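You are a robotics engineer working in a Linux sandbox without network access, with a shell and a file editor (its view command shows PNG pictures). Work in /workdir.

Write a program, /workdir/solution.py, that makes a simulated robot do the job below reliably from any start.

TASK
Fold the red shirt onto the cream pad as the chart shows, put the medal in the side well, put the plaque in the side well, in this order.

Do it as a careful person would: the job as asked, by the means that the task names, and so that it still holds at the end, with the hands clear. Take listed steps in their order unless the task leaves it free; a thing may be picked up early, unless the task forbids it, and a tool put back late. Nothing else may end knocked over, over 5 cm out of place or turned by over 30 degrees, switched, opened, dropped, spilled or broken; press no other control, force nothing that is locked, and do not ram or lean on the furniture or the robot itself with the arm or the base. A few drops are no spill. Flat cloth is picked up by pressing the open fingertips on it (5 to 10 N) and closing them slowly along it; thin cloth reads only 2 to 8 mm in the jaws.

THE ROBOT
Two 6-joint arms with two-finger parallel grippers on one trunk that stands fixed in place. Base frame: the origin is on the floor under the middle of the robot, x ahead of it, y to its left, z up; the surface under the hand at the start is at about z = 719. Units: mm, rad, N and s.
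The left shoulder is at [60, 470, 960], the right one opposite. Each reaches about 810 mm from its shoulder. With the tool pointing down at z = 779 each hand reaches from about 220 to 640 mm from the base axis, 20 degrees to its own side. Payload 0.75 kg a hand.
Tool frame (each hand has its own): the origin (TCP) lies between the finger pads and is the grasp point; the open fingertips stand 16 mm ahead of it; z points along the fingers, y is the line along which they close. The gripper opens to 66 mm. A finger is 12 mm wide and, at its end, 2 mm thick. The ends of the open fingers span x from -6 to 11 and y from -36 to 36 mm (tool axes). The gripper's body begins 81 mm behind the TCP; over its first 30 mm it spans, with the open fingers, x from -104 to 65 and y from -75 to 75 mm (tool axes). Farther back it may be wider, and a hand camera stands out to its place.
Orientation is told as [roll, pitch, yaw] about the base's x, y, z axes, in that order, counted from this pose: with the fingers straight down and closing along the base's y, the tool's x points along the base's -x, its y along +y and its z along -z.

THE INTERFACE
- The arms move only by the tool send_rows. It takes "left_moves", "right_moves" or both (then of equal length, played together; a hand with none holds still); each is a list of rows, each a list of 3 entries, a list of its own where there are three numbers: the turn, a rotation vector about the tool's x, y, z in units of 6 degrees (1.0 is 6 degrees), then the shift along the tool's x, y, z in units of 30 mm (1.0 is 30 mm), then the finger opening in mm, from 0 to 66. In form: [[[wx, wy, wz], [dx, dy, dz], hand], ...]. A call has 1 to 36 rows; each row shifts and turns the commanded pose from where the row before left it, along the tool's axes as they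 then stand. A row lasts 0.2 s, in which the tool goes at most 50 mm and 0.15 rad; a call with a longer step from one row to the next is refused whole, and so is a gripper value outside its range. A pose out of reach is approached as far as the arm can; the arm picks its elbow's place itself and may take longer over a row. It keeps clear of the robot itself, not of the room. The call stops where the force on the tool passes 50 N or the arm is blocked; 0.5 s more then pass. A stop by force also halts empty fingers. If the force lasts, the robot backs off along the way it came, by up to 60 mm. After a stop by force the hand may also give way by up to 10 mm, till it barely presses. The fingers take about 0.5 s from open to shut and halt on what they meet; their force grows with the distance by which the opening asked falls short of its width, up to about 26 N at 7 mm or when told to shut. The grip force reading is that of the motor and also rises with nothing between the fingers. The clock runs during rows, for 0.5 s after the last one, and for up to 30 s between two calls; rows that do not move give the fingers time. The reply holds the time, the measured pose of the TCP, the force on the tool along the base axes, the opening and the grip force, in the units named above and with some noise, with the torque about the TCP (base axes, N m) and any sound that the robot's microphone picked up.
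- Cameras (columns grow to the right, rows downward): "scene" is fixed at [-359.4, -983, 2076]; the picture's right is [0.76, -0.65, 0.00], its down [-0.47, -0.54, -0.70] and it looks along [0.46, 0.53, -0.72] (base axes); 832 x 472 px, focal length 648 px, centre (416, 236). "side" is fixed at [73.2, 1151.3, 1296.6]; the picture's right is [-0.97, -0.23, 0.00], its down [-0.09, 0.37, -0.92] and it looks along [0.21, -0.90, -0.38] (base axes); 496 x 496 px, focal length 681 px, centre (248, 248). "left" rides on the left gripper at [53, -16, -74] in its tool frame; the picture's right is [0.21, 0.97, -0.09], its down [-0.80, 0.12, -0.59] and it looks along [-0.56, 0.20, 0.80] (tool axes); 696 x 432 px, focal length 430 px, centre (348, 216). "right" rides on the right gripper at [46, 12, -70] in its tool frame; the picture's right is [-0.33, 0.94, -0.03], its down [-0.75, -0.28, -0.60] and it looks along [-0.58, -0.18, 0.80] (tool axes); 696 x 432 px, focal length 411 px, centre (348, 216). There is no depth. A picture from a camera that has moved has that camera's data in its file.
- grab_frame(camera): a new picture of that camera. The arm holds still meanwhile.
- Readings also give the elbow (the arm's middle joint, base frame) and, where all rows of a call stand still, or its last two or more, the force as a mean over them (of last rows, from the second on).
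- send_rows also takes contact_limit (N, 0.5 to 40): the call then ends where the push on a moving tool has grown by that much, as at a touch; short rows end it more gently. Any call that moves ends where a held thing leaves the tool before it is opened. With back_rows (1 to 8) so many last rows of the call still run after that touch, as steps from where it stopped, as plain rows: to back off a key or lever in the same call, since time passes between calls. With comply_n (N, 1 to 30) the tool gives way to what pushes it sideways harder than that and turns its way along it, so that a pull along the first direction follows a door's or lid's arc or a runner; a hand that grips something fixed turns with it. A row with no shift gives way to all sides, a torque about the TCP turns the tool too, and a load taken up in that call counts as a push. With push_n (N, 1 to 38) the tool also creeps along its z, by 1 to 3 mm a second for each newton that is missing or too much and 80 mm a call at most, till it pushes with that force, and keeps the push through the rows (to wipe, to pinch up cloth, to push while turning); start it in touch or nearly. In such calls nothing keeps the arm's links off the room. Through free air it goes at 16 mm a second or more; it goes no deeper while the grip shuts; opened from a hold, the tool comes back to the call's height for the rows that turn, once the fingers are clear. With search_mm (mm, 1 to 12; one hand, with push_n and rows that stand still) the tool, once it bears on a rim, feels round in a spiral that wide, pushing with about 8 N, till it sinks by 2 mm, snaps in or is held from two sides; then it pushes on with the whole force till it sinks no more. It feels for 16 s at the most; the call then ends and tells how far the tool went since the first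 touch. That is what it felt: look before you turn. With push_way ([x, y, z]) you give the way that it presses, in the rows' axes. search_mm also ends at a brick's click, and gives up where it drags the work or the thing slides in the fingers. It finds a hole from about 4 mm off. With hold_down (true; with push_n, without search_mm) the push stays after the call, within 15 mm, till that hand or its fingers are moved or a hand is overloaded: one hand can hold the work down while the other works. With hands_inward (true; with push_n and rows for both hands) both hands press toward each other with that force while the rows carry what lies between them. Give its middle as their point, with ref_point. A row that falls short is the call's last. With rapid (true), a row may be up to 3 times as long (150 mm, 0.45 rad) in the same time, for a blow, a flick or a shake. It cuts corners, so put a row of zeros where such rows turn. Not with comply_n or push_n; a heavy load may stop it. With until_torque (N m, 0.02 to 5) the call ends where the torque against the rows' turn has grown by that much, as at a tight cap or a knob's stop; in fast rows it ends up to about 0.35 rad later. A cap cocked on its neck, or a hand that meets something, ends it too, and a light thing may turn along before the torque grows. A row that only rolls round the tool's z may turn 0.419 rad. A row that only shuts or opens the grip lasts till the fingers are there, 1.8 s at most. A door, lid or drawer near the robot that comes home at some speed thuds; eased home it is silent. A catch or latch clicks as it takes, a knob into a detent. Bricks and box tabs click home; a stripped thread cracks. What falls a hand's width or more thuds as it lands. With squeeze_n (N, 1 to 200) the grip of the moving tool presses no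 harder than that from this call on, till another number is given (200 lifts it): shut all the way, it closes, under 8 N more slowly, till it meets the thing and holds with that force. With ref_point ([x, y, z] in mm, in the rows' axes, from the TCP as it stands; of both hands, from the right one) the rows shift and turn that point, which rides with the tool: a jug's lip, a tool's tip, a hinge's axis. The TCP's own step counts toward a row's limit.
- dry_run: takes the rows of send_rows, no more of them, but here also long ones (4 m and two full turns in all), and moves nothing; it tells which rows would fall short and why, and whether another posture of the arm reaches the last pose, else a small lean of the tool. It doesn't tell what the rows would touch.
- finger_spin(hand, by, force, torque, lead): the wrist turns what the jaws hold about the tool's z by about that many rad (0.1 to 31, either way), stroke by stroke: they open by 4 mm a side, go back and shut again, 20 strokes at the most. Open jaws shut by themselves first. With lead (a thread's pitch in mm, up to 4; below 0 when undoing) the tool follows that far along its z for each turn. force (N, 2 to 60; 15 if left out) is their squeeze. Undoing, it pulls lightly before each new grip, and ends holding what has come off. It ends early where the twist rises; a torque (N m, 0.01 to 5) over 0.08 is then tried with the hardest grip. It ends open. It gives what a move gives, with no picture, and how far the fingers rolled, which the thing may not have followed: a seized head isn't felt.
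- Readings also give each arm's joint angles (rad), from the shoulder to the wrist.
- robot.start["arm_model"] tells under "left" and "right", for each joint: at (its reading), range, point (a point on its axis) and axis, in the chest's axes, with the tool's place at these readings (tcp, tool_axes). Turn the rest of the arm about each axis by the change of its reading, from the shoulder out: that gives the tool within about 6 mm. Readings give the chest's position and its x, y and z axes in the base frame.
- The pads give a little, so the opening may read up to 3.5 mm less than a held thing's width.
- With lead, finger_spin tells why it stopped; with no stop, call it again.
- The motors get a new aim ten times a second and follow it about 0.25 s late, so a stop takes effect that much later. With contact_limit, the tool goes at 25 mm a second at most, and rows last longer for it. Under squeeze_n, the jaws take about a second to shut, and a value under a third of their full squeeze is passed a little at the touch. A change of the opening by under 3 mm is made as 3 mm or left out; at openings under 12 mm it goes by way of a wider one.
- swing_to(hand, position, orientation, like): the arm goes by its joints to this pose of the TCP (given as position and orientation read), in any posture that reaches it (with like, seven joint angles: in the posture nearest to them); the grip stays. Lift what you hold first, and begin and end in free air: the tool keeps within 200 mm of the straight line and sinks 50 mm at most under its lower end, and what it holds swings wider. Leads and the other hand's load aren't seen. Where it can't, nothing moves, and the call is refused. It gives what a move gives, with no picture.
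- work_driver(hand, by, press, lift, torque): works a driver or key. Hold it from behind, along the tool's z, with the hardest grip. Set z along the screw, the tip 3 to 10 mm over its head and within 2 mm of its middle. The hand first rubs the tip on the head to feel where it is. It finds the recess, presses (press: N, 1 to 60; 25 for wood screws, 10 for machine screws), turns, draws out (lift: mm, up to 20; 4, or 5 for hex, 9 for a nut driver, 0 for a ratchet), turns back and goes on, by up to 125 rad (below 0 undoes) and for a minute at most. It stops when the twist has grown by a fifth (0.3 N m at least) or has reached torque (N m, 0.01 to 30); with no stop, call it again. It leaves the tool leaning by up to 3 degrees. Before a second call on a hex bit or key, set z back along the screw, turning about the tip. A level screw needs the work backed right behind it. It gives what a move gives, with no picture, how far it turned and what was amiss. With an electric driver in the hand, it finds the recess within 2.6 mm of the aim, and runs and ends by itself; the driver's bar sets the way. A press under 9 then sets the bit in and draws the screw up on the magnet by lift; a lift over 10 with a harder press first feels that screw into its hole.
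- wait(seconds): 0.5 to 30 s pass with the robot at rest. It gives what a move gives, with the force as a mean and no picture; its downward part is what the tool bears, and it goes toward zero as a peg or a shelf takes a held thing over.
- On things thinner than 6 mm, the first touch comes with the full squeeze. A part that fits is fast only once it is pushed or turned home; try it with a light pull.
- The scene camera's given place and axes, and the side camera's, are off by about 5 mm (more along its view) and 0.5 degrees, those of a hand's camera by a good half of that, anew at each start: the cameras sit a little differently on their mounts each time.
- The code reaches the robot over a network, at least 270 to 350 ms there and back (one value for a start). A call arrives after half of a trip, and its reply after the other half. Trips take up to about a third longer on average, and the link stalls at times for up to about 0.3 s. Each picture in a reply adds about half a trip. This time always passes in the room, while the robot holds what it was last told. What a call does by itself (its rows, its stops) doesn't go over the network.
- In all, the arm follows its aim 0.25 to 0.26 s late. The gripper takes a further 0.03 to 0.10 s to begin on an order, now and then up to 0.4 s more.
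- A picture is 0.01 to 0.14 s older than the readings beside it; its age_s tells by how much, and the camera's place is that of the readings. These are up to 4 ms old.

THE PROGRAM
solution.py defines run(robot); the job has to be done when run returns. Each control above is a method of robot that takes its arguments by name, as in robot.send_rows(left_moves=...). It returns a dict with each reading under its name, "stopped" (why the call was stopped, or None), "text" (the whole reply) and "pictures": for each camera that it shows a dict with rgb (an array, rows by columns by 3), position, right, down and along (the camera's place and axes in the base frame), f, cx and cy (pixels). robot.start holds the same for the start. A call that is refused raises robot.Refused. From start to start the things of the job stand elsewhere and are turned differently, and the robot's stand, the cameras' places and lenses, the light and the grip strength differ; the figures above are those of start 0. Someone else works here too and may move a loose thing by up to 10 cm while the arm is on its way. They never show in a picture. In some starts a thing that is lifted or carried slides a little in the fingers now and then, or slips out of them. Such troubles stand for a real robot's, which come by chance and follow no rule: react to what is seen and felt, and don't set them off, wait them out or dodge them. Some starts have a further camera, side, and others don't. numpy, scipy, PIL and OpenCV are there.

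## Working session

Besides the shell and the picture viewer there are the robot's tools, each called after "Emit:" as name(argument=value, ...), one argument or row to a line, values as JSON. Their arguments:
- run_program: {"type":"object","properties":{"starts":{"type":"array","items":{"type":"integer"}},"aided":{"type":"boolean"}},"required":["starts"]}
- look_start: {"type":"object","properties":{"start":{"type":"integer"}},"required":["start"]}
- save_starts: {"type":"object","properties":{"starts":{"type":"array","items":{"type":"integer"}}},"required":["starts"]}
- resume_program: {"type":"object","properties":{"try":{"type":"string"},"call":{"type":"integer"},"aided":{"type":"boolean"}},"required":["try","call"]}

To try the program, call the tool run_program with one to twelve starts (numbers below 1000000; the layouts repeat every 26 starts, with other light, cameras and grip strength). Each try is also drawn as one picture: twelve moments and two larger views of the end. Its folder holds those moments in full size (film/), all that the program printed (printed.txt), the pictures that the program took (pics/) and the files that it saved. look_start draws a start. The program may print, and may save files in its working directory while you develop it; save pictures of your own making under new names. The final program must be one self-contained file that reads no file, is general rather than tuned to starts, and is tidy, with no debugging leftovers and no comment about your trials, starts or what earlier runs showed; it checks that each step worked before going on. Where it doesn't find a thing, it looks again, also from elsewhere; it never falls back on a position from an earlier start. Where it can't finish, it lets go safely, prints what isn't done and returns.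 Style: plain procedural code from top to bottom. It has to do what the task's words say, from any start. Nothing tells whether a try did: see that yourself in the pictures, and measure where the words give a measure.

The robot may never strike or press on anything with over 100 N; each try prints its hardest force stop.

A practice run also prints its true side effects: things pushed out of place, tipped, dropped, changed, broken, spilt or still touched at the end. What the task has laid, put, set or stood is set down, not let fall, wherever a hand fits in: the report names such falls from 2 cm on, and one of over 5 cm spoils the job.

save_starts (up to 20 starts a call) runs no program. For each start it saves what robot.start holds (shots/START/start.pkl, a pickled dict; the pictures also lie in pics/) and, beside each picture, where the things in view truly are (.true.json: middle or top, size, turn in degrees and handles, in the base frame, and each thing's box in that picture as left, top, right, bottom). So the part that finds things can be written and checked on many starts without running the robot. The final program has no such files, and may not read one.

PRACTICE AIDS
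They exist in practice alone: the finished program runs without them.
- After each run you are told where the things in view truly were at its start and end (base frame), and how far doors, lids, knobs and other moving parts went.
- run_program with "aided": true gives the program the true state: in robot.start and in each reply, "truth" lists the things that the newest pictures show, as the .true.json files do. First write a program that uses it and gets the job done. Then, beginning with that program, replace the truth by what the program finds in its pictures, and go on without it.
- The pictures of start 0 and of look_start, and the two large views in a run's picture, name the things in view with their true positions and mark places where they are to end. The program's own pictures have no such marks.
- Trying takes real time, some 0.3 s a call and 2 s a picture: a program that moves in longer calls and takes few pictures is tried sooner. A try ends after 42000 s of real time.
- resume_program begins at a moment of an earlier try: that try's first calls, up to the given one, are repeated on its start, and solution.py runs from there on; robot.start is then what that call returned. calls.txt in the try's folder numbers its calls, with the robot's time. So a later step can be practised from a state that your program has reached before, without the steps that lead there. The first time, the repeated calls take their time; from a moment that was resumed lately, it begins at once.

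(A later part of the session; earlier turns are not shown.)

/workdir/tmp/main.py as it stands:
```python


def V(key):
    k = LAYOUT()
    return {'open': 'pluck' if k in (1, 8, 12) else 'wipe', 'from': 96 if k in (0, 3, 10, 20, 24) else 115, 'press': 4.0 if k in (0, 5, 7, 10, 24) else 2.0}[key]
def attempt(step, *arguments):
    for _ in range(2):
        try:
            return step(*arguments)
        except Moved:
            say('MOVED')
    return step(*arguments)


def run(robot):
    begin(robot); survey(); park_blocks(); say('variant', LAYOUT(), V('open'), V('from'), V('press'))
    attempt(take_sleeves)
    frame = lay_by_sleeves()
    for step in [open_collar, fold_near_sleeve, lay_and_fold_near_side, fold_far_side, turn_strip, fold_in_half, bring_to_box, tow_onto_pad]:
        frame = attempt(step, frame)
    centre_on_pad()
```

Emit:
run_program(
  starts=[0,1,3,5,7,8,10,12,17,20,22,24],
  aided=true,
)

```text
start 0: the program ran to its end; ended at 354 s after 196 calls; force stops 0; side effects: none; picture: runs/046_start0/film.png
truly, at the start (base frame, mm): red shirt middle [338.0, -97.0, 741.0], its own corners (two of the hem, then the upper outer ends) [[286.0, -117.0, 722.0], [342.0, -92.0, 721.0], [366.0, -161.0, 720.0], [302.0, 21.0, 721.0]], the middle of its top edge [386.0, -65.0, 721.0], 22% lying open; medal middle [260.0, -348.0, 728.0], turned -116.0 degrees; side well top [426.0, 289.0, 725.0], turned -94.0 degrees; plaque middle [420.0, -305.0, 728.0], turned 114.0 degrees; shadow box middle [434.0, 399.0, 735.0], turned -94.0 degrees; folding chart middle [847.0, -248.0, 852.0], turned -98.0 degrees
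truly, at the end (base frame, mm): red shirt middle [428.0, 431.0, 750.0], its own corners (two of the hem, then the upper outer ends) [[521.0, 480.0, 746.0], [525.0, 442.0, 747.0], [412.0, 448.0, 756.0], [464.0, 460.0, 742.0]], the middle of its top edge [529.0, 391.0, 750.0], 27% lying open; medal middle [270.0, -481.0, 728.0], turned -97.0 degrees; side well top [426.0, 289.0, 725.0], turned -94.0 degrees; plaque middle [371.0, -495.0, 728.0], turned 84.0 degrees; pad middle [437.0, 442.0, 733.0]; spray bottle trigger middle [496.0, -743.0, 1084.0], turned to -0.0 degrees (shut 0.0, open 20.0); shadow box middle [434.0, 399.0, 735.0], turned -94.0 degrees; spray bottle middle [517.0, -772.0, 994.0], turned -54.0 degrees
truly, parts that move: spray bottle trigger turns from 0 (shut) to 20 (open) degrees: -0 at the start, -0 to -0 on the way, -0 at the end; white frame strut turns from 0 (shut) to 38 (open) degrees: 38.4 at the start, 38.4 to 38.4 on the way, 38.4 at the end

start 1: the program ran to its end; ended at 185 s after 102 calls; force stops 0; side effects: none; picture: runs/046_start1/film.png
truly, at the start (base frame, mm): red shirt middle [354.0, -26.0, 742.0], its own corners (two of the hem, then the upper outer ends) [[301.0, -45.0, 723.0], [358.0, -21.0, 722.0], [380.0, -91.0, 721.0], [321.0, 92.0, 721.0]], the middle of its top edge [403.0, 4.0, 722.0], 22% lying open; medal middle [426.0, -229.0, 730.0], turned -90.0 degrees; side well top [427.0, 333.0, 726.0], turned -92.0 degrees; plaque middle [267.0, -283.0, 729.0], turned 63.0 degrees
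truly, at the end (base frame, mm): red shirt middle [378.0, -77.0, 733.0], its own corners (two of the hem, then the upper outer ends) [[413.0, 95.0, 722.0], [553.0, -21.0, 732.0], [488.0, -263.0, 732.0], [368.0, -24.0, 768.0]], the middle of its top edge [327.0, -88.0, 746.0], 42% lying open; medal middle [262.0, -437.0, 730.0], turned -96.0 degrees; side well top [427.0, 333.0, 726.0], turned -92.0 degrees; plaque middle [376.0, -446.0, 729.0], turned 85.0 degrees; shadow box middle [430.0, 443.0, 736.0], turned -92.0 degrees; pad middle [431.0, 486.0, 734.0]
truly, parts that move: white frame strut turns from 0 (shut) to 38 (open) degrees: 38.4 at the start, 38.4 to 38.4 on the way, 38.4 at the end
crashed

start 3: the program ran to its end; ended at 353 s after 199 calls; force stops 0; side effects: none; picture: runs/046_start3/film.png
truly, at the start (base frame, mm): red shirt middle [361.0, -196.0, 749.0], its own corners (two of the hem, then the upper outer ends) [[306.0, -208.0, 730.0], [366.0, -191.0, 729.0], [379.0, -263.0, 729.0], [342.0, -74.0, 729.0]], the middle of its top edge [413.0, -171.0, 729.0], 22% lying open; medal middle [348.0, -421.0, 736.0], turned -106.0 degrees; side well top [385.0, 168.0, 733.0], turned -92.0 degrees; plaque middle [464.0, -389.0, 736.0], turned -51.0 degrees; shadow box middle [389.0, 278.0, 743.0], turned -92.0 degrees; pad middle [391.0, 321.0, 741.0]
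truly, at the end (base frame, mm): red shirt middle [384.0, 303.0, 761.0], its own corners (two of the hem, then the upper outer ends) [[451.0, 383.0, 760.0], [444.0, 312.0, 753.0], [455.0, 225.0, 753.0], [393.0, 289.0, 755.0]], the middle of its top edge [478.0, 285.0, 761.0], 29% lying open; medal middle [295.0, -563.0, 736.0], turned -89.0 degrees; side well top [385.0, 168.0, 733.0], turned -92.0 degrees; plaque middle [393.0, -561.0, 736.0], turned -87.0 degrees; pad middle [391.0, 321.0, 741.0]; shadow box middle [389.0, 278.0, 743.0], turned -92.0 degrees
truly, parts that move: white frame strut turns from 0 (shut) to 38 (open) degrees: 38.4 at the start, 38.4 to 38.4 on the way, 38.4 at the end; spray bottle trigger turns from 0 (shut) to 20 (open) degrees: -0 at the start, -0 to -0 on the way, -0 at the end

start 5: the program ran to its end; ended at 377 s after 201 calls; force stops 0; side effects: none; picture: runs/046_start5/film.png
truly, at the start (base frame, mm): red shirt middle [400.0, 58.0, 735.0], its own corners (two of the hem, then the upper outer ends) [[347.0, 41.0, 716.0], [405.0, 63.0, 715.0], [425.0, -7.0, 714.0], [370.0, 177.0, 715.0]], the middle of its top edge [450.0, 87.0, 715.0], 22% lying open; medal middle [268.0, -232.0, 723.0], turned -74.0 degrees; side well top [491.0, 334.0, 719.0], turned -103.0 degrees; plaque middle [396.0, -284.0, 722.0], turned -86.0 degrees
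truly, at the end (base frame, mm): red shirt middle [526.0, 460.0, 745.0], its own corners (two of the hem, then the upper outer ends) [[610.0, 570.0, 747.0], [617.0, 468.0, 743.0], [537.0, 446.0, 743.0], [553.0, 492.0, 736.0]], the middle of its top edge [625.0, 390.0, 746.0], 34% lying open; medal middle [262.0, -412.0, 723.0], turned -103.0 degrees; side well top [491.0, 334.0, 719.0], turned -103.0 degrees; plaque middle [368.0, -435.0, 722.0], turned -102.0 degrees; spray bottle trigger middle [472.0, -702.0, 1079.0], turned to -0.0 degrees (shut 0.0, open 20.0); pad middle [526.0, 483.0, 727.0]; shadow box middle [516.0, 441.0, 729.0], turned -103.0 degrees; spray bottle middle [477.0, -738.0, 988.0], turned -82.0 degrees
truly, parts that move: spray bottle trigger turns from 0 (shut) to 20 (open) degrees: -0 at the start, -0 to -0 on the way, -0 at the end; white frame strut turns from 0 (shut) to 38 (open) degrees: 38.4 at the start, 38.4 to 38.4 on the way, 38.4 at the end

start 7: the program ran to its end; ended at 367 s after 200 calls; force stops 0; side effects: none; picture: runs/046_start7/film.png
truly, at the start (base frame, mm): red shirt middle [350.0, 160.0, 738.0], its own corners (two of the hem, then the upper outer ends) [[295.0, 149.0, 719.0], [355.0, 165.0, 717.0], [367.0, 92.0, 717.0], [334.0, 282.0, 717.0]], the middle of its top edge [403.0, 183.0, 718.0], 22% lying open; medal middle [244.0, -200.0, 726.0], turned -119.0 degrees; side well top [393.0, 459.0, 722.0], turned -99.0 degrees; plaque middle [400.0, -154.0, 725.0], turned 161.0 degrees; shadow box middle [411.0, 568.0, 732.0], turned -99.0 degrees; pad middle [418.0, 611.0, 730.0]
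truly, at the end (base frame, mm): red shirt middle [415.0, 611.0, 746.0], its own corners (two of the hem, then the upper outer ends) [[494.0, 631.0, 745.0], [501.0, 603.0, 748.0], [415.0, 527.0, 741.0], [430.0, 588.0, 751.0]], the middle of its top edge [525.0, 589.0, 739.0], 27% lying open; medal middle [266.0, -313.0, 726.0], turned -99.0 degrees; plaque middle [373.0, -326.0, 725.0], turned 81.0 degrees; spray bottle middle [560.0, -674.0, 991.0], turned -4.0 degrees; pad middle [418.0, 611.0, 730.0]; shadow box middle [411.0, 568.0, 732.0], turned -99.0 degrees
truly, parts that move: white frame strut turns from 0 (shut) to 38 (open) degrees: 38.4 at the start, 38.4 to 38.4 on the way, 38.4 at the end

start 8: the program ran to its end; ended at 361 s after 194 calls; force stops 0; side effects: none; picture: runs/046_start8/film.png
truly, at the start (base frame, mm): red shirt middle [399.0, -20.0, 746.0], its own corners (two of the hem, then the upper outer ends) [[344.0, -24.0, 727.0], [405.0, -16.0, 726.0], [408.0, -90.0, 726.0], [400.0, 103.0, 726.0]], the middle of its top edge [455.0, -4.0, 726.0], 22% lying open; medal middle [324.0, -254.0, 735.0], turned -107.0 degrees; side well top [395.0, 351.0, 730.0], turned -89.0 degrees; plaque middle [437.0, -257.0, 733.0], turned -157.0 degrees; shadow box middle [392.0, 461.0, 740.0], turned -89.0 degrees
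truly, at the end (base frame, mm): red shirt middle [417.0, 482.0, 757.0], its own corners (two of the hem, then the upper outer ends) [[480.0, 611.0, 773.0], [480.0, 470.0, 755.0], [488.0, 484.0, 753.0], [421.0, 620.0, 770.0]], the middle of its top edge [499.0, 408.0, 765.0], 32% lying open; medal middle [281.0, -428.0, 735.0], turned 180.0 degrees; side well top [395.0, 351.0, 730.0], turned -89.0 degrees; plaque middle [386.0, -426.0, 733.0], turned 90.0 degrees; pad middle [391.0, 504.0, 738.0]; shadow box middle [392.0, 461.0, 740.0], turned -89.0 degrees
truly, parts that move: spray bottle trigger turns from 0 (shut) to 20 (open) degrees: -0 at the start, -0 to -0 on the way, -0 at the end; white frame strut turns from 0 (shut) to 38 (open) degrees: 38.4 at the start, 38.4 to 38.4 on the way, 38.4 at the end

start 10: the program ran to its end; ended at 385 s after 211 calls; force stops 0; side effects: none; picture: runs/046_start10/film.png
truly, at the start (base frame, mm): red shirt middle [467.0, 54.0, 734.0], its own corners (two of the hem, then the upper outer ends) [[420.0, 24.0, 715.0], [470.0, 60.0, 714.0], [507.0, -3.0, 713.0], [408.0, 162.0, 714.0]], the middle of its top edge [507.0, 94.0, 714.0], 22% lying open; medal middle [409.0, -233.0, 723.0], turned -64.0 degrees; side well top [412.0, 411.0, 718.0], turned -70.0 degrees; plaque middle [588.0, -181.0, 721.0], turned 99.0 degrees; shadow box middle [374.0, 514.0, 728.0], turned -70.0 degrees; pad middle [359.0, 555.0, 726.0]
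truly, at the end (base frame, mm): red shirt middle [346.0, 552.0, 744.0], its own corners (two of the hem, then the upper outer ends) [[425.0, 644.0, 746.0], [451.0, 618.0, 744.0], [401.0, 662.0, 751.0], [333.0, 539.0, 748.0]], the middle of its top edge [390.0, 478.0, 732.0], 29% lying open; medal middle [386.0, -371.0, 723.0], turned -81.0 degrees; side well top [411.0, 411.0, 718.0], turned -70.0 degrees; plaque middle [492.0, -353.0, 721.0], turned -81.0 degrees; pad middle [358.0, 555.0, 726.0]; shadow box middle [373.0, 514.0, 728.0], turned -70.0 degrees
truly, parts that move: spray bottle trigger turns from 0 (shut) to 20 (open) degrees: -0 at the start, -0 to -0 on the way, -0 at the end; white frame strut turns from 0 (shut) to 38 (open) degrees: 38.4 at the start, 38.4 to 38.4 on the way, 38.4 at the end

start 12: the program ran to its end; ended at 378 s after 206 calls; force stops 0; side effects: none; picture: runs/046_start12/film.png
truly, at the start (base frame, mm): red shirt middle [414.0, 35.0, 749.0], its own corners (two of the hem, then the upper outer ends) [[363.0, 13.0, 730.0], [419.0, 41.0, 729.0], [446.0, -28.0, 729.0], [373.0, 151.0, 729.0]], the middle of its top edge [461.0, 69.0, 729.0], 22% lying open; medal middle [425.0, -251.0, 736.0], turned -93.0 degrees; side well top [476.0, 341.0, 734.0], turned -100.0 degrees; plaque middle [254.0, -218.0, 736.0], turned -84.0 degrees; shadow box middle [495.0, 450.0, 744.0], turned -100.0 degrees; pad middle [502.0, 492.0, 742.0]
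truly, at the end (base frame, mm): red shirt middle [486.0, 409.0, 762.0], its own corners (two of the hem, then the upper outer ends) [[640.0, 480.0, 765.0], [580.0, 301.0, 762.0], [596.0, 394.0, 771.0], [445.0, 495.0, 778.0]], the middle of its top edge [501.0, 396.0, 772.0], 34% lying open; medal middle [275.0, -372.0, 736.0], turned -104.0 degrees; side well top [476.0, 341.0, 734.0], turned -100.0 degrees; plaque middle [378.0, -393.0, 736.0], turned -102.0 degrees; spray bottle middle [504.0, -678.0, 1002.0], turned -57.0 degrees; shadow box middle [495.0, 450.0, 744.0], turned -100.0 degrees; pad middle [502.0, 492.0, 742.0]
truly, parts that move: white frame strut turns from 0 (shut) to 38 (open) degrees: 38.4 at the start, 38.4 to 38.4 on the way, 38.4 at the end

start 17: the program ran to its end; ended at 361 s after 199 calls; force stops 0; side effects: none; picture: runs/046_start17/film.png
truly, at the start (base frame, mm): red shirt middle [491.0, 34.0, 747.0], its own corners (two of the hem, then the upper outer ends) [[458.0, -11.0, 728.0], [492.0, 41.0, 727.0], [550.0, -4.0, 726.0], [397.0, 113.0, 727.0]], the middle of its top edge [514.0, 87.0, 727.0], 22% lying open; medal middle [444.0, -271.0, 736.0], turned -47.0 degrees; side well top [402.0, 383.0, 731.0], turned -73.0 degrees; plaque middle [649.0, -212.0, 734.0], turned 84.0 degrees
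truly, at the end (base frame, mm): red shirt middle [357.0, 522.0, 755.0], its own corners (two of the hem, then the upper outer ends) [[402.0, 625.0, 753.0], [419.0, 589.0, 752.0], [361.0, 423.0, 764.0], [390.0, 482.0, 766.0]], the middle of its top edge [480.0, 535.0, 754.0], 30% lying open; medal middle [464.0, -377.0, 736.0], turned -78.0 degrees; side well top [402.0, 383.0, 731.0], turned -73.0 degrees; plaque middle [566.0, -354.0, 734.0], turned -76.0 degrees; pad middle [358.0, 530.0, 739.0]; shadow box middle [370.0, 489.0, 741.0], turned -73.0 degrees
truly, parts that move: spray bottle trigger turns from 0 (shut) to 20 (open) degrees: -0 at the start, -0 to -0 on the way, -0 at the end; white frame strut turns from 0 (shut) to 38 (open) degrees: 38.4 at the start, 38.4 to 38.4 on the way, 38.4 at the end

start 20: the program ran to its end; ended at 353 s after 186 calls; force stops 0; side effects: none; picture: runs/046_start20/film.png
truly, at the start (base frame, mm): red shirt middle [392.0, -164.0, 735.0], its own corners (two of the hem, then the upper outer ends) [[336.0, -162.0, 716.0], [398.0, -161.0, 715.0], [392.0, -234.0, 714.0], [406.0, -42.0, 715.0]], the middle of its top edge [449.0, -155.0, 715.0], 22% lying open; medal middle [351.0, -366.0, 722.0], turned -94.0 degrees; side well top [519.0, 235.0, 719.0], turned -101.0 degrees; plaque middle [482.0, -394.0, 721.0], turned 78.0 degrees
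truly, at the end (base frame, mm): red shirt middle [532.0, 360.0, 748.0], its own corners (two of the hem, then the upper outer ends) [[592.0, 380.0, 740.0], [562.0, 360.0, 739.0], [625.0, 223.0, 726.0], [511.0, 330.0, 745.0]], the middle of its top edge [537.0, 376.0, 751.0], 26% lying open; medal middle [261.0, -517.0, 722.0], turned -103.0 degrees; side well top [519.0, 235.0, 719.0], turned -101.0 degrees; plaque middle [365.0, -543.0, 721.0], turned 77.0 degrees; pad middle [548.0, 386.0, 727.0]; shadow box middle [540.0, 344.0, 729.0], turned -101.0 degrees; spray bottle trigger middle [499.0, -798.0, 1078.0], turned to -0.0 degrees (shut 0.0, open 20.0)
truly, parts that move: spray bottle trigger turns from 0 (shut) to 20 (open) degrees: -0 at the start, -0 to -0 on the way, -0 at the end

start 22: the program ran to its end; ended at 357 s after 192 calls; force stops 0; side effects: none; picture: runs/046_start22/film.png
truly, at the start (base frame, mm): red shirt middle [394.0, -115.0, 747.0], its own corners (two of the hem, then the upper outer ends) [[340.0, -129.0, 728.0], [399.0, -110.0, 727.0], [415.0, -181.0, 727.0], [371.0, 6.0, 727.0]], the middle of its top edge [446.0, -88.0, 727.0], 22% lying open; medal middle [222.0, -353.0, 735.0], turned -83.0 degrees; side well top [433.0, 174.0, 731.0], turned -95.0 degrees; plaque middle [333.0, -424.0, 735.0], turned 118.0 degrees; shadow box middle [442.0, 284.0, 741.0], turned -95.0 degrees
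truly, at the end (base frame, mm): red shirt middle [442.0, 310.0, 757.0], its own corners (two of the hem, then the upper outer ends) [[541.0, 423.0, 755.0], [503.0, 337.0, 752.0], [500.0, 223.0, 759.0], [423.0, 262.0, 768.0]], the middle of its top edge [551.0, 298.0, 755.0], 31% lying open; medal middle [277.0, -517.0, 735.0], turned -98.0 degrees; side well top [433.0, 174.0, 731.0], turned -95.0 degrees; plaque middle [383.0, -537.0, 735.0], turned 79.0 degrees; pad middle [446.0, 327.0, 739.0]; shadow box middle [442.0, 284.0, 741.0], turned -95.0 degrees; spray bottle middle [470.0, -823.0, 1000.0], turned -76.0 degrees
truly, parts that move: white frame strut turns from 0 (shut) to 38 (open) degrees: 38.4 at the start, 38.4 to 38.4 on the way, 38.4 at the end
Carrying the plaque: a move was stopped in row 5 (right hand): the held thing left the tool; the commanded pose is now the measured one

start 24: the program ran to its end; ended at 333 s after 185 calls; force stops 0; side effects: none; picture: runs/046_start24/film.png
truly, at the start (base frame, mm): red shirt middle [517.0, 45.0, 735.0], its own corners (two of the hem, then the upper outer ends) [[466.0, 22.0, 716.0], [521.0, 51.0, 715.0], [549.0, -17.0, 715.0], [473.0, 160.0, 715.0]], the middle of its top edge [563.0, 80.0, 715.0], 22% lying open; medal middle [389.0, -242.0, 722.0], turned -114.0 degrees; side well top [562.0, 307.0, 719.0], turned -93.0 degrees; plaque middle [538.0, -277.0, 722.0], turned -96.0 degrees
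truly, at the end (base frame, mm): red shirt middle [570.0, 440.0, 745.0], its own corners (two of the hem, then the upper outer ends) [[648.0, 485.0, 755.0], [657.0, 411.0, 742.0], [591.0, 359.0, 743.0], [570.0, 424.0, 757.0]], the middle of its top edge [641.0, 417.0, 750.0], 25% lying open; medal middle [328.0, -435.0, 722.0], turned 173.0 degrees; side well top [562.0, 307.0, 719.0], turned -93.0 degrees; plaque middle [429.0, -446.0, 722.0], turned -94.0 degrees; pad middle [570.0, 460.0, 727.0]; shadow box middle [568.0, 417.0, 729.0], turned -93.0 degrees; large picture frame middle [833.0, 464.0, 721.0], turned 87.0 degrees; grey frame glass middle [833.0, 464.0, 720.0], turned 87.0 degrees; spotted backing board middle [833.0, 464.0, 718.0], turned 87.0 degrees
truly, parts that move: white frame strut turns from 0 (shut) to 38 (open) degrees: 38.5 at the start, 38.5 to 38.5 on the way, 38.5 at the end
```

```bash
cd /workdir && ls && ls src dev tmp | head -120 && wc -l src/*.py tmp/main.py
```

```text
__pycache__
dev
pics
runs
shots
solution.py
src
start0
tmp
dev:
ba.py
ba2.py
ba3.py
ba4.py
ba5.py
build.sh
e.sh
e1.py
e10.py
e11.py
e12.py
e2.py
e3.py
e4.py
e5.py
e6.py
e7.py
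e8.py
e9.py
ed.py
end.py
f1.py
f10.py
f11.py
f12.py
f13.py
f14.py
f2.py
f3.py
f4.py
f5.py
f6.py
f7.py
f8.py
f9.py
fake.py
g.py
g2.py
h.py
hooks.py
l.py
lay.py
lib0.py
lib1.py
lib2.py
load.py
m.py
mock.py
mont.py
n.py
o.py
p.py
pre.py
s.py
vis.py
z.py

src:
a_arm.py
b_cam.py
c_cal.py
d_see.py
e_blocks.py
f_cloth.py
g_pack.py

tmp:
a.py
ba14.pkl
ba24.pkl
ba3.pkl
ba8.pkl
bax14.pkl
bax24.pkl
bax3.pkl
bax8.pkl
c_cal_sift.py
chart.png
ed1.py
ed2.py
f_cloth_v1.py
f_cloth_v2.py
f_cloth_v3.py
f_cloth_v4.py
f_cloth_v5.py
g_pack_v1.py
g_pack_v2.py
log.pkl
m.png
m0.png
m1.png
m2.png
m3.png
m4.png
main.py
mont.py
o0
o1
out.txt
t.py
t2.py
t3.py
t4.py
v.py
  339 src/a_arm.py
   55 src/b_cam.py
  167 src/c_cal.py
  208 src/d_see.py
  115 src/e_blocks.py
  288 src/f_cloth.py
  109 src/g_pack.py
   21 tmp/main.py
 1302 total
```

```bash
cd /workdir && cat src/a_arm.py src/b_cam.py
```

```text
"""Fold the red shirt onto the pad of the shadow box, then put the medal and the plaque in its side well.

Lengths are in mm, angles in rad. A pose is (fingertip position, tool axes, finger opening).
A frame is (x, y, angle) on the table. The shirt's own frame has u across the body and v from hem to collar.
"""
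import itertools
import re

import cv2
import numpy as np
from scipy import ndimage
from scipy.optimize import least_squares
from scipy.spatial import cKDTree
from scipy.spatial.transform import Rotation

HANDS = ('left', 'right')
SIDE = {'left': 1.0, 'right': -1.0}
QUARTER = np.pi / 2
UP = np.array([0.0, 0.0, 1.0])
DOWN = np.diag([-1.0, 1.0, -1.0])
TIP = np.array([2.5, 0.0, 16.0])
TABLE_Z = 719.0   # nominal; the calibration measures it
DECK = np.array([170.0, 835.0])   # x and z of the front edge of the deck that the arms stand on
LIMITS = np.array([[-3.0, -1.8, 0.58, -1.6, 0.1, -3.04], [3.0, 1.215, 3.1, 1.6, 2.19, 3.04]])   # the joints' usable ranges
SPARE = np.array([0.06, 0.05, 0.1, 0.3, 0.15, 0.12])   # kept free at their ends when planning
FRICTION = np.radians([0.21, 0.72, 0.5, 0.15, 0.12, 0.4])   # by how much each joint trails its command
SAG = np.radians([0, 0.15, 0.125, 0.65, 0.6, 0])            # give of each joint per N m
HAND_BALLS = np.array([[0, 0, 0, 30], [0, 0, -50, 50], [0, 38, -97, 40], [0, -38, -97, 40], [-65, 0, -100, 45],
                       [35, 0, -95, 35], [0, 0, -150, 50], [0, 0, -200, 50]], float)
HAND_CORNERS = np.array([[x, side * y, z] for x, y, z in ((0, 40, 0), (22, 75, -97), (-25, 75, -97), (65, 35, -80),
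                                                          (-106, 25, -105)) for side in (1, -1)], float)

STATE = {}   # the robot and its latest readings
ARM = {}     # for each hand: its command, its aim and its calibration
WORLD = {}   # what has been measured of the table and the things on it


class Trouble(Exception):
    """A step did not work."""


class Moved(Trouble):
    """A thing is no longer where it was seen."""


# ---------------------------------------------------------------- geometry

def rot(vector):
    return cv2.Rodrigues(np.array(vector, float))[0]


def rotvec(matrix):
    return Rotation.from_matrix(matrix).as_rotvec()


def unit(vector):
    return np.asarray(vector, float) / max(np.linalg.norm(vector), 1e-9)


def wrap(angle, period=2 * np.pi):
    return (angle + period / 2) % period - period / 2


def heading(vector):
    return np.arctan2(vector[1], vector[0])


def turned(points, angle):
    c, s = np.cos(angle), np.sin(angle)
    return np.asarray(points, float)[..., :2] @ np.array([[c, s], [-s, c]])


def out_of(frame, points):
    """Points given in a frame, as base x, y."""
    return turned(points, frame[2]) + frame[:2]


def into(frame, points):
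    """Base points, as seen in a frame."""
    return turned(np.asarray(points, float)[..., :2] - frame[:2], -frame[2])


def over(xy, height=0.0):
    return np.array([xy[0], xy[1], WORLD['z'] + height])


# ---------------------------------------------------------------- arm model

def shoulder(hand):
    return np.array([60.0, 470.0 * SIDE[hand], 960.0])


def bearing(hand, point):
    return heading(np.asarray(point)[:2] - shoulder(hand)[:2])


def reach(hand, points):
    return np.linalg.norm(np.asarray(points)[..., :2] - shoulder(hand)[:2], axis=-1)


def forward(hand, q):
    """TCP, tool axes, joint axes and joint places at these joint angles."""
    base, R = shoulder(hand), rot([0, 0, q[0]])
    axes = [UP, R[:, 1], R[:, 1]]
    elbow = base + R @ rot([0, q[1], 0]) @ [60, 0, 300]
    R = R @ rot([0, q[1] + q[2], 0])
    wrist = elbow + 300 * R[:, 2]
    axes.append(R[:, 2])
    R = R @ rot([0, 0, q[3]])
    axes.append(R[:, 1])
    R = R @ rot([0, q[4], 0]) @ rot([0, 0, q[5]])
    axes.append(R[:, 2])
    return wrist + 200 * R[:, 2], R, np.array(axes), np.array([base, base, elbow, wrist, wrist, wrist])


def inverse(hand, pose):
    """Joint angles for a pose."""
    R = pose[1]
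    wrist = pose[0] - R @ TIP - 200 * R[:, 2] - shoulder(hand)
    swing_angle, radius, distance = heading(wrist), np.hypot(*wrist[:2]), np.linalg.norm(wrist)
    upper = np.arctan2(radius, wrist[2]) - np.arccos(min((3600 + distance ** 2) / (611.88 * distance), 1))
    fore = np.arctan2(radius - 305.94 * np.sin(upper), wrist[2] - 305.94 * np.cos(upper))
    M = (rot([0, 0, swing_angle]) @ rot([0, fore, 0])).T @ R
    return np.array([swing_angle, upper - 0.1974, fore - upper + 0.1974, np.arctan2(M[1, 2], M[0, 2]),
                     np.arccos(np.clip(M[2, 2], -1, 1)), np.arctan2(M[2, 1], -M[2, 0])])


def pose_at(hand, q):
    tcp, R = forward(hand, q)[:2]
    return tcp + R @ TIP, R


def sag(hand, q):
    _, R, axes, places = forward(hand, q)
    links = [((places[1] + places[2]) / 2, 0.8), ((places[2] + places[3]) / 2, 0.75), (places[3] + 80 * R[:, 2], 1.0)]
    return SAG * [sum(mass * np.cross(centre - places[k], -9.81e-3 * UP) @ axes[k]
                      for centre, mass in links[min(max(k - 1, 0), 2):]) for k in range(6)]


def arm_gap(angles):
    """Least distance between the two arms, modelled as balls."""
    balls = []
    for hand in HANDS:
        tcp, R, _, places = forward(hand, angles[hand])
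        balls.append(np.vstack([np.c_[tcp + HAND_BALLS[:, :3] @ R.T, HAND_BALLS[:, 3]],
                                np.c_[np.linspace(places[2], places[3], 6)[:5], [45.0] * 5]]))
    a, b = balls
    return (np.linalg.norm(a[:, None, :3] - b[None, :, :3], axis=2) - a[:, None, 3] - b[None, :, 3]).min()


def tool_axes(yaw, tilt=0.0, toward=0.0):
    """Fingers down, closing across the direction yaw, and then tilted to point toward a direction."""
    return rot(np.array([np.sin(toward), -np.cos(toward), 0]) * tilt) @ rot([0, 0, yaw]) @ DOWN


def yaw_of(pose):
    z = pose[1][:, 2]
    upright = rot(unit(np.cross(z, -UP)) * np.arccos(np.clip(-z[2], -1, 1))) @ pose[1] @ DOWN
    return heading(upright[:, 0])


def deck_gap(pose):
    return ((pose[0] + HAND_CORNERS @ pose[1].T)[:, ::2] - DECK).max(1).min()


def feasible(hand, pose, spare=1.0):
    q = inverse(hand, pose)
    return bool(np.all(np.minimum(q - LIMITS[0], LIMITS[1] - q) > spare * SPARE)) and deck_gap(pose) > 15 * spare


def within_reach(hand, pose, spare=1.0):
    """The pose, with the tool leaning as far as the deck and the arm need, or else drawn toward the shoulder."""
    def misfit(q):
        point, R = pose_at(hand, q)
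        return np.r_[(point - pose[0]) * [1, 1, 3], 8 * rotvec(R.T @ pose[1]), 3 * min(deck_gap((point, R)) - 16 * spare, 0)]

    if feasible(hand, pose, spare):
        return pose
    low, high = LIMITS[0] + spare * SPARE, LIMITS[1] - spare * SPARE
    q = least_squares(misfit, np.clip(inverse(hand, pose), low, high), bounds=(low, high), ftol=1e-4, max_nfev=60).x
    return *pose_at(hand, q), pose[2]


def at(hand, xy, height, yaw, opening=0.0, lean=0.2):
    """Pose at a height over the table."""
    way = bearing(hand, xy)
    yaw = way + np.clip(wrap(yaw - way), -2.85, 2.85)
    return within_reach(hand, (over(xy, height), tool_axes(yaw, lean, way), opening))


def level(hand, xy, yaw, opening, slack=0.8, lean=0.15):
    """Pose with both fingertips on the table, its yaw as near to the wish as the reach allows."""
    options = sorted(itertools.product(np.arange(-0.6, 0.95, 0.04), np.arange(-slack, slack + 0.01, 0.1)),
                     key=lambda option: abs(option[0] - lean) + 0.3 * abs(option[1]))
    for tilt, turn in options:
        outward = np.sign(np.cos(yaw + turn - bearing(hand, xy)))
        pose = over(xy), tool_axes(yaw + turn, outward * tilt, yaw + turn), opening
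        if feasible(hand, pose):
            return pose
    raise Trouble('a place to grip is out of reach')


def raised(pose, height, opening=None):
    return pose[0] + height * UP, pose[1], pose[2] if opening is None else opening


# ---------------------------------------------------------------- moving

def read_pose(hand):
    readings = STATE['readings']
    R = Rotation.from_euler('xyz', readings[hand + '_orientation']).as_matrix() @ DOWN
    return np.array(readings[hand + '_position'], float) + R @ TIP, R


def true_pose(hand):
    return pose_at(hand, inverse(hand, read_pose(hand)) + ARM[hand]['error'][:6])


def other(hand):
    return HANDS[hand == 'left']


def width(hand):
    return STATE['readings'][hand + '_gripper_width']


def aim(hand):
    return ARM[hand]['aim']


def synchronise(hand, opening):
    """Take the command and the aim from where the arm stands."""
    q = inverse(hand, read_pose(hand))
    ARM[hand].update(command=forward(hand, q - sag(hand, q))[:2], aim=(*true_pose(hand), opening), play=np.zeros(6),
                     trim=np.zeros(3))


def trim(hands):
    """Make up, till the next swing, for how far the free hands rest off their aims."""
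    for hand in hands:
        ARM[hand]['trim'] = ARM[hand]['trim'] + aim(hand)[0] - true_pose(hand)[0]


def step_to(hand, pose):
    """Turn and shift of the command that lead the fingertips on to a pose despite sag and friction."""
    arm, pose = ARM[hand], within_reach(hand, pose, 0.5)
    play = np.clip(arm['play'] + (inverse(hand, pose) - inverse(hand, arm['aim'])) / 0.004, -1, 1)
    q = inverse(hand, (pose[0] + arm['trim'], pose[1]))
    tcp, R = forward(hand, np.clip(q - arm['error'][:6] - sag(hand, q) + FRICTION * play, *LIMITS))[:2]
    last_tcp, last_R = arm['command']
    arm.update(command=(tcp, R), aim=pose, play=play)
    return rotvec(last_R.T @ R), last_R.T @ (tcp - last_tcp)


def send(rows, **options):
    """Play rows, and return how many were played before one fell short."""
    robot = STATE['robot']
    rapid = any(np.linalg.norm(turn) > 1.41 or np.linalg.norm(shift) > 1.65 for hand in rows for turn, shift, _ in rows[hand])
    try:
        reply = STATE['readings'] = robot.send_rows(**{hand + '_moves': rows[hand] for hand in rows}, **options, rapid=rapid)
    except robot.Refused as refusal:
        reply = {'stopped': f'refused: {refusal}'}
    short = re.search(r'row (\d+)', ' '.join(str(reply[key]) for key in reply if 'out of reach' in key))
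    if reply['stopped'] or short:
        for hand in rows:
            synchronise(hand, 0.0 if STATE['readings'][hand + '_grip_force'] > 5 else np.clip(width(hand), 0, 66))
    if reply['stopped']:
        raise Trouble(f'a move was {reply["stopped"]}')
    return int(short.group(1)) - 1 if short else np.inf


def follow(paths, **options):
    """Play equally long paths of poses, one for each hand that moves. Poses that fall short on the way are skipped."""
    stations, done = list(zip(*paths.values())), 0
    while done < len(stations):
        rows, reached = {hand: [] for hand in paths}, []
        while done < len(stations) and len(reached) <= 28:
            steps = {hand: step_to(hand, pose) for hand, pose in zip(paths, stations[done])}
            count = 1 + int(max(max(np.linalg.norm(turn) / 0.44, np.linalg.norm(shift) / 145) for turn, shift in steps.values()))
            for hand, (turn, shift) in steps.items():
                rows[hand] += [[(turn / count / np.radians(6)).tolist(), (shift @ rot(turn * k / count) / count / 30).tolist(),
                                float(aim(hand)[2])] for k in range(count)]
            done += 1
            reached += [done] * count
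        played = send(rows, **options)
        if played < len(reached):
            done = reached[played]
            if done == len(stations):
                raise Trouble('a move fell short')


def lines(stations, step):
    """Paths along straight lines through stations, each a pose for every hand that moves."""
    paths = {hand: [aim(hand)] for hand in stations[0]}
    for station in stations:
        legs = {hand: (paths[hand][-1], pose[0] - paths[hand][-1][0], rotvec(paths[hand][-1][1].T @ pose[1]))
                for hand, pose in station.items()}
        count = int(np.ceil(max(max(np.linalg.norm(shift) / step, np.linalg.norm(turn[:2]) / 0.12, abs(turn[2]) / 0.25,
                                    1e-3) for _, shift, turn in legs.values())))
        for hand, (start, shift, turn) in legs.items():
            paths[hand] += [(start[0] + shift * t, start[1] @ rot(turn * t), station[hand][2])
                            for t in np.arange(1, count + 1) / count]
    return {hand: path[1:] for hand, path in paths.items()}


def move(*stations, step=35.0, **options):
    follow(lines(stations, step), **options)


def rest(hand):
    return np.array([330, 420 * SIDE[hand], 1000.0]), tool_axes(-0.2 * SIDE[hand]), aim(hand)[2]


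def swing(goals):
    """Go through free air by the joints, in an order that keeps the arms apart."""
    def clearance(legs):
        now, gaps = {hand: inverse(hand, aim(hand)) for hand in HANDS}, []
        for leg in legs:
            then = {**now, **{hand: inverse(hand, pose) for hand, pose in leg.items()}}
            gaps += [arm_gap({hand: now[hand] + (then[hand] - now[hand]) * t for hand in HANDS})
                     for t in np.linspace(0, 1, 15)]
            now = then
        return min(min(gaps) - min(30, gaps[0] - 3, gaps[-1] - 3 if len(goals) == 2 else 30), 0)

    singly = [{hand: pose} for hand, pose in goals.items()]
    orders = [[goals], singly, singly[::-1]]
    empty = [hand for hand in HANDS if aim(hand)[2] > 0 or width(hand) < 0.4]
    orders += [[{hand: rest(hand)}] + legs for hand in empty for legs in (singly, singly[::-1])]
    orders += [[{hand: rest(hand) for hand in empty}, goals]] if empty else []
    for leg in next((legs for legs in orders if clearance(legs) == 0), None) or max(orders, key=clearance):
        ends = {hand: (inverse(hand, aim(hand)), inverse(hand, pose)) for hand, pose in leg.items()}
        count = 1 + int(max(np.max(np.abs(b - a) / [0.12, 0.12, 0.12, 0.2, 0.2, 0.3]) for a, b in ends.values()))
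        paths = {hand: [] for hand in leg}
        for hand, (a, b) in ends.items():
            floor, ARM[hand]['trim'] = min(aim(hand)[0][2], leg[hand][0][2]), np.zeros(3)
            for t in np.arange(1, count + 1) / count:
                point, R = pose_at(hand, a + (b - a) * t)
                paths[hand].append((point + max(floor - point[2], 0) * UP, R, leg[hand][2]))
        follow(paths)


# ---------------------------------------------------------------- cameras

def camera_axes(picture):
    return np.array([picture['right'], picture['down'], picture['along']], float).T


def begin(robot):
    STATE.update(robot=robot, readings=robot.start)
    WORLD.clear()
    WORLD['z'] = TABLE_Z
    for hand in HANDS:
        picture = robot.start['pictures'].get(hand) or robot.grab_frame(camera=hand)['pictures'][hand]
        point, R = read_pose(hand)
        ARM[hand] = dict(error=np.zeros(12), mount=(R.T @ (picture['position'] - point), R.T @ camera_axes(picture)))
        synchronise(hand, 66.0)


def photograph(hand):
    """A picture from a hand's camera, with the joint angles as they were read."""
    shot = dict(STATE['robot'].grab_frame(camera=hand)['pictures'][hand], hand=hand)
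    offset, axes = ARM[hand]['mount']
    R = Rotation.from_matrix(camera_axes(shot) @ axes.T).as_matrix()
    shot['q'] = inverse(hand, (shot['position'] - R @ offset, R))
    return shot


def viewpoint(hand, xy, distance, wide=None):
    """Pose that shows a place between the fingers, from as straight above as the arm allows.

    wide is the direction along which the picture's long side should lie.
    """
    offset, axes = ARM[hand]['mount']
    ray, way, roll = unit(axes @ [0, -0.12, 1]), bearing(hand, xy), inverse(hand, aim(hand))[5]
    for tilt in np.arange(0, 1.2, 0.06):
        sight, options = tool_axes(0, tilt, way)[:, 2], []
        for yaw in np.arange(-3.1, 3.1, 0.15):
            R = tool_axes(way + yaw)
            R = rot(unit(np.cross(R @ ray, sight)) * np.arccos(R @ ray @ sight)) @ R
            pose = over(xy) - sight * distance - R @ offset, R, 66.0
            q = inverse(hand, pose)
            askew = 0 if wide is None else abs(wrap(heading(R @ axes[:, 0]) - wide, np.pi))
            if feasible(hand, pose) and askew < 0.2 + tilt:
                options.append((askew + 0.05 * abs(q[5] - roll), pose))
        if options:
            return min(options, key=lambda option: option[0])[1]
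    raise Trouble('a place cannot be looked at')


def hover(hand, pose, height):
    """The pose, open and drawn up so that the camera shows where its fingertips were."""
    ray = pose[1] @ ARM[hand]['mount'][1] @ [0, -0.3, 1]
    point = pose[0] + height * np.r_[ray[:2] / min(ray[2], -0.7), 1]
    return within_reach(hand, (np.maximum(point, [DECK[0] + 60, -np.inf, 0]), pose[1], 66.0))
```

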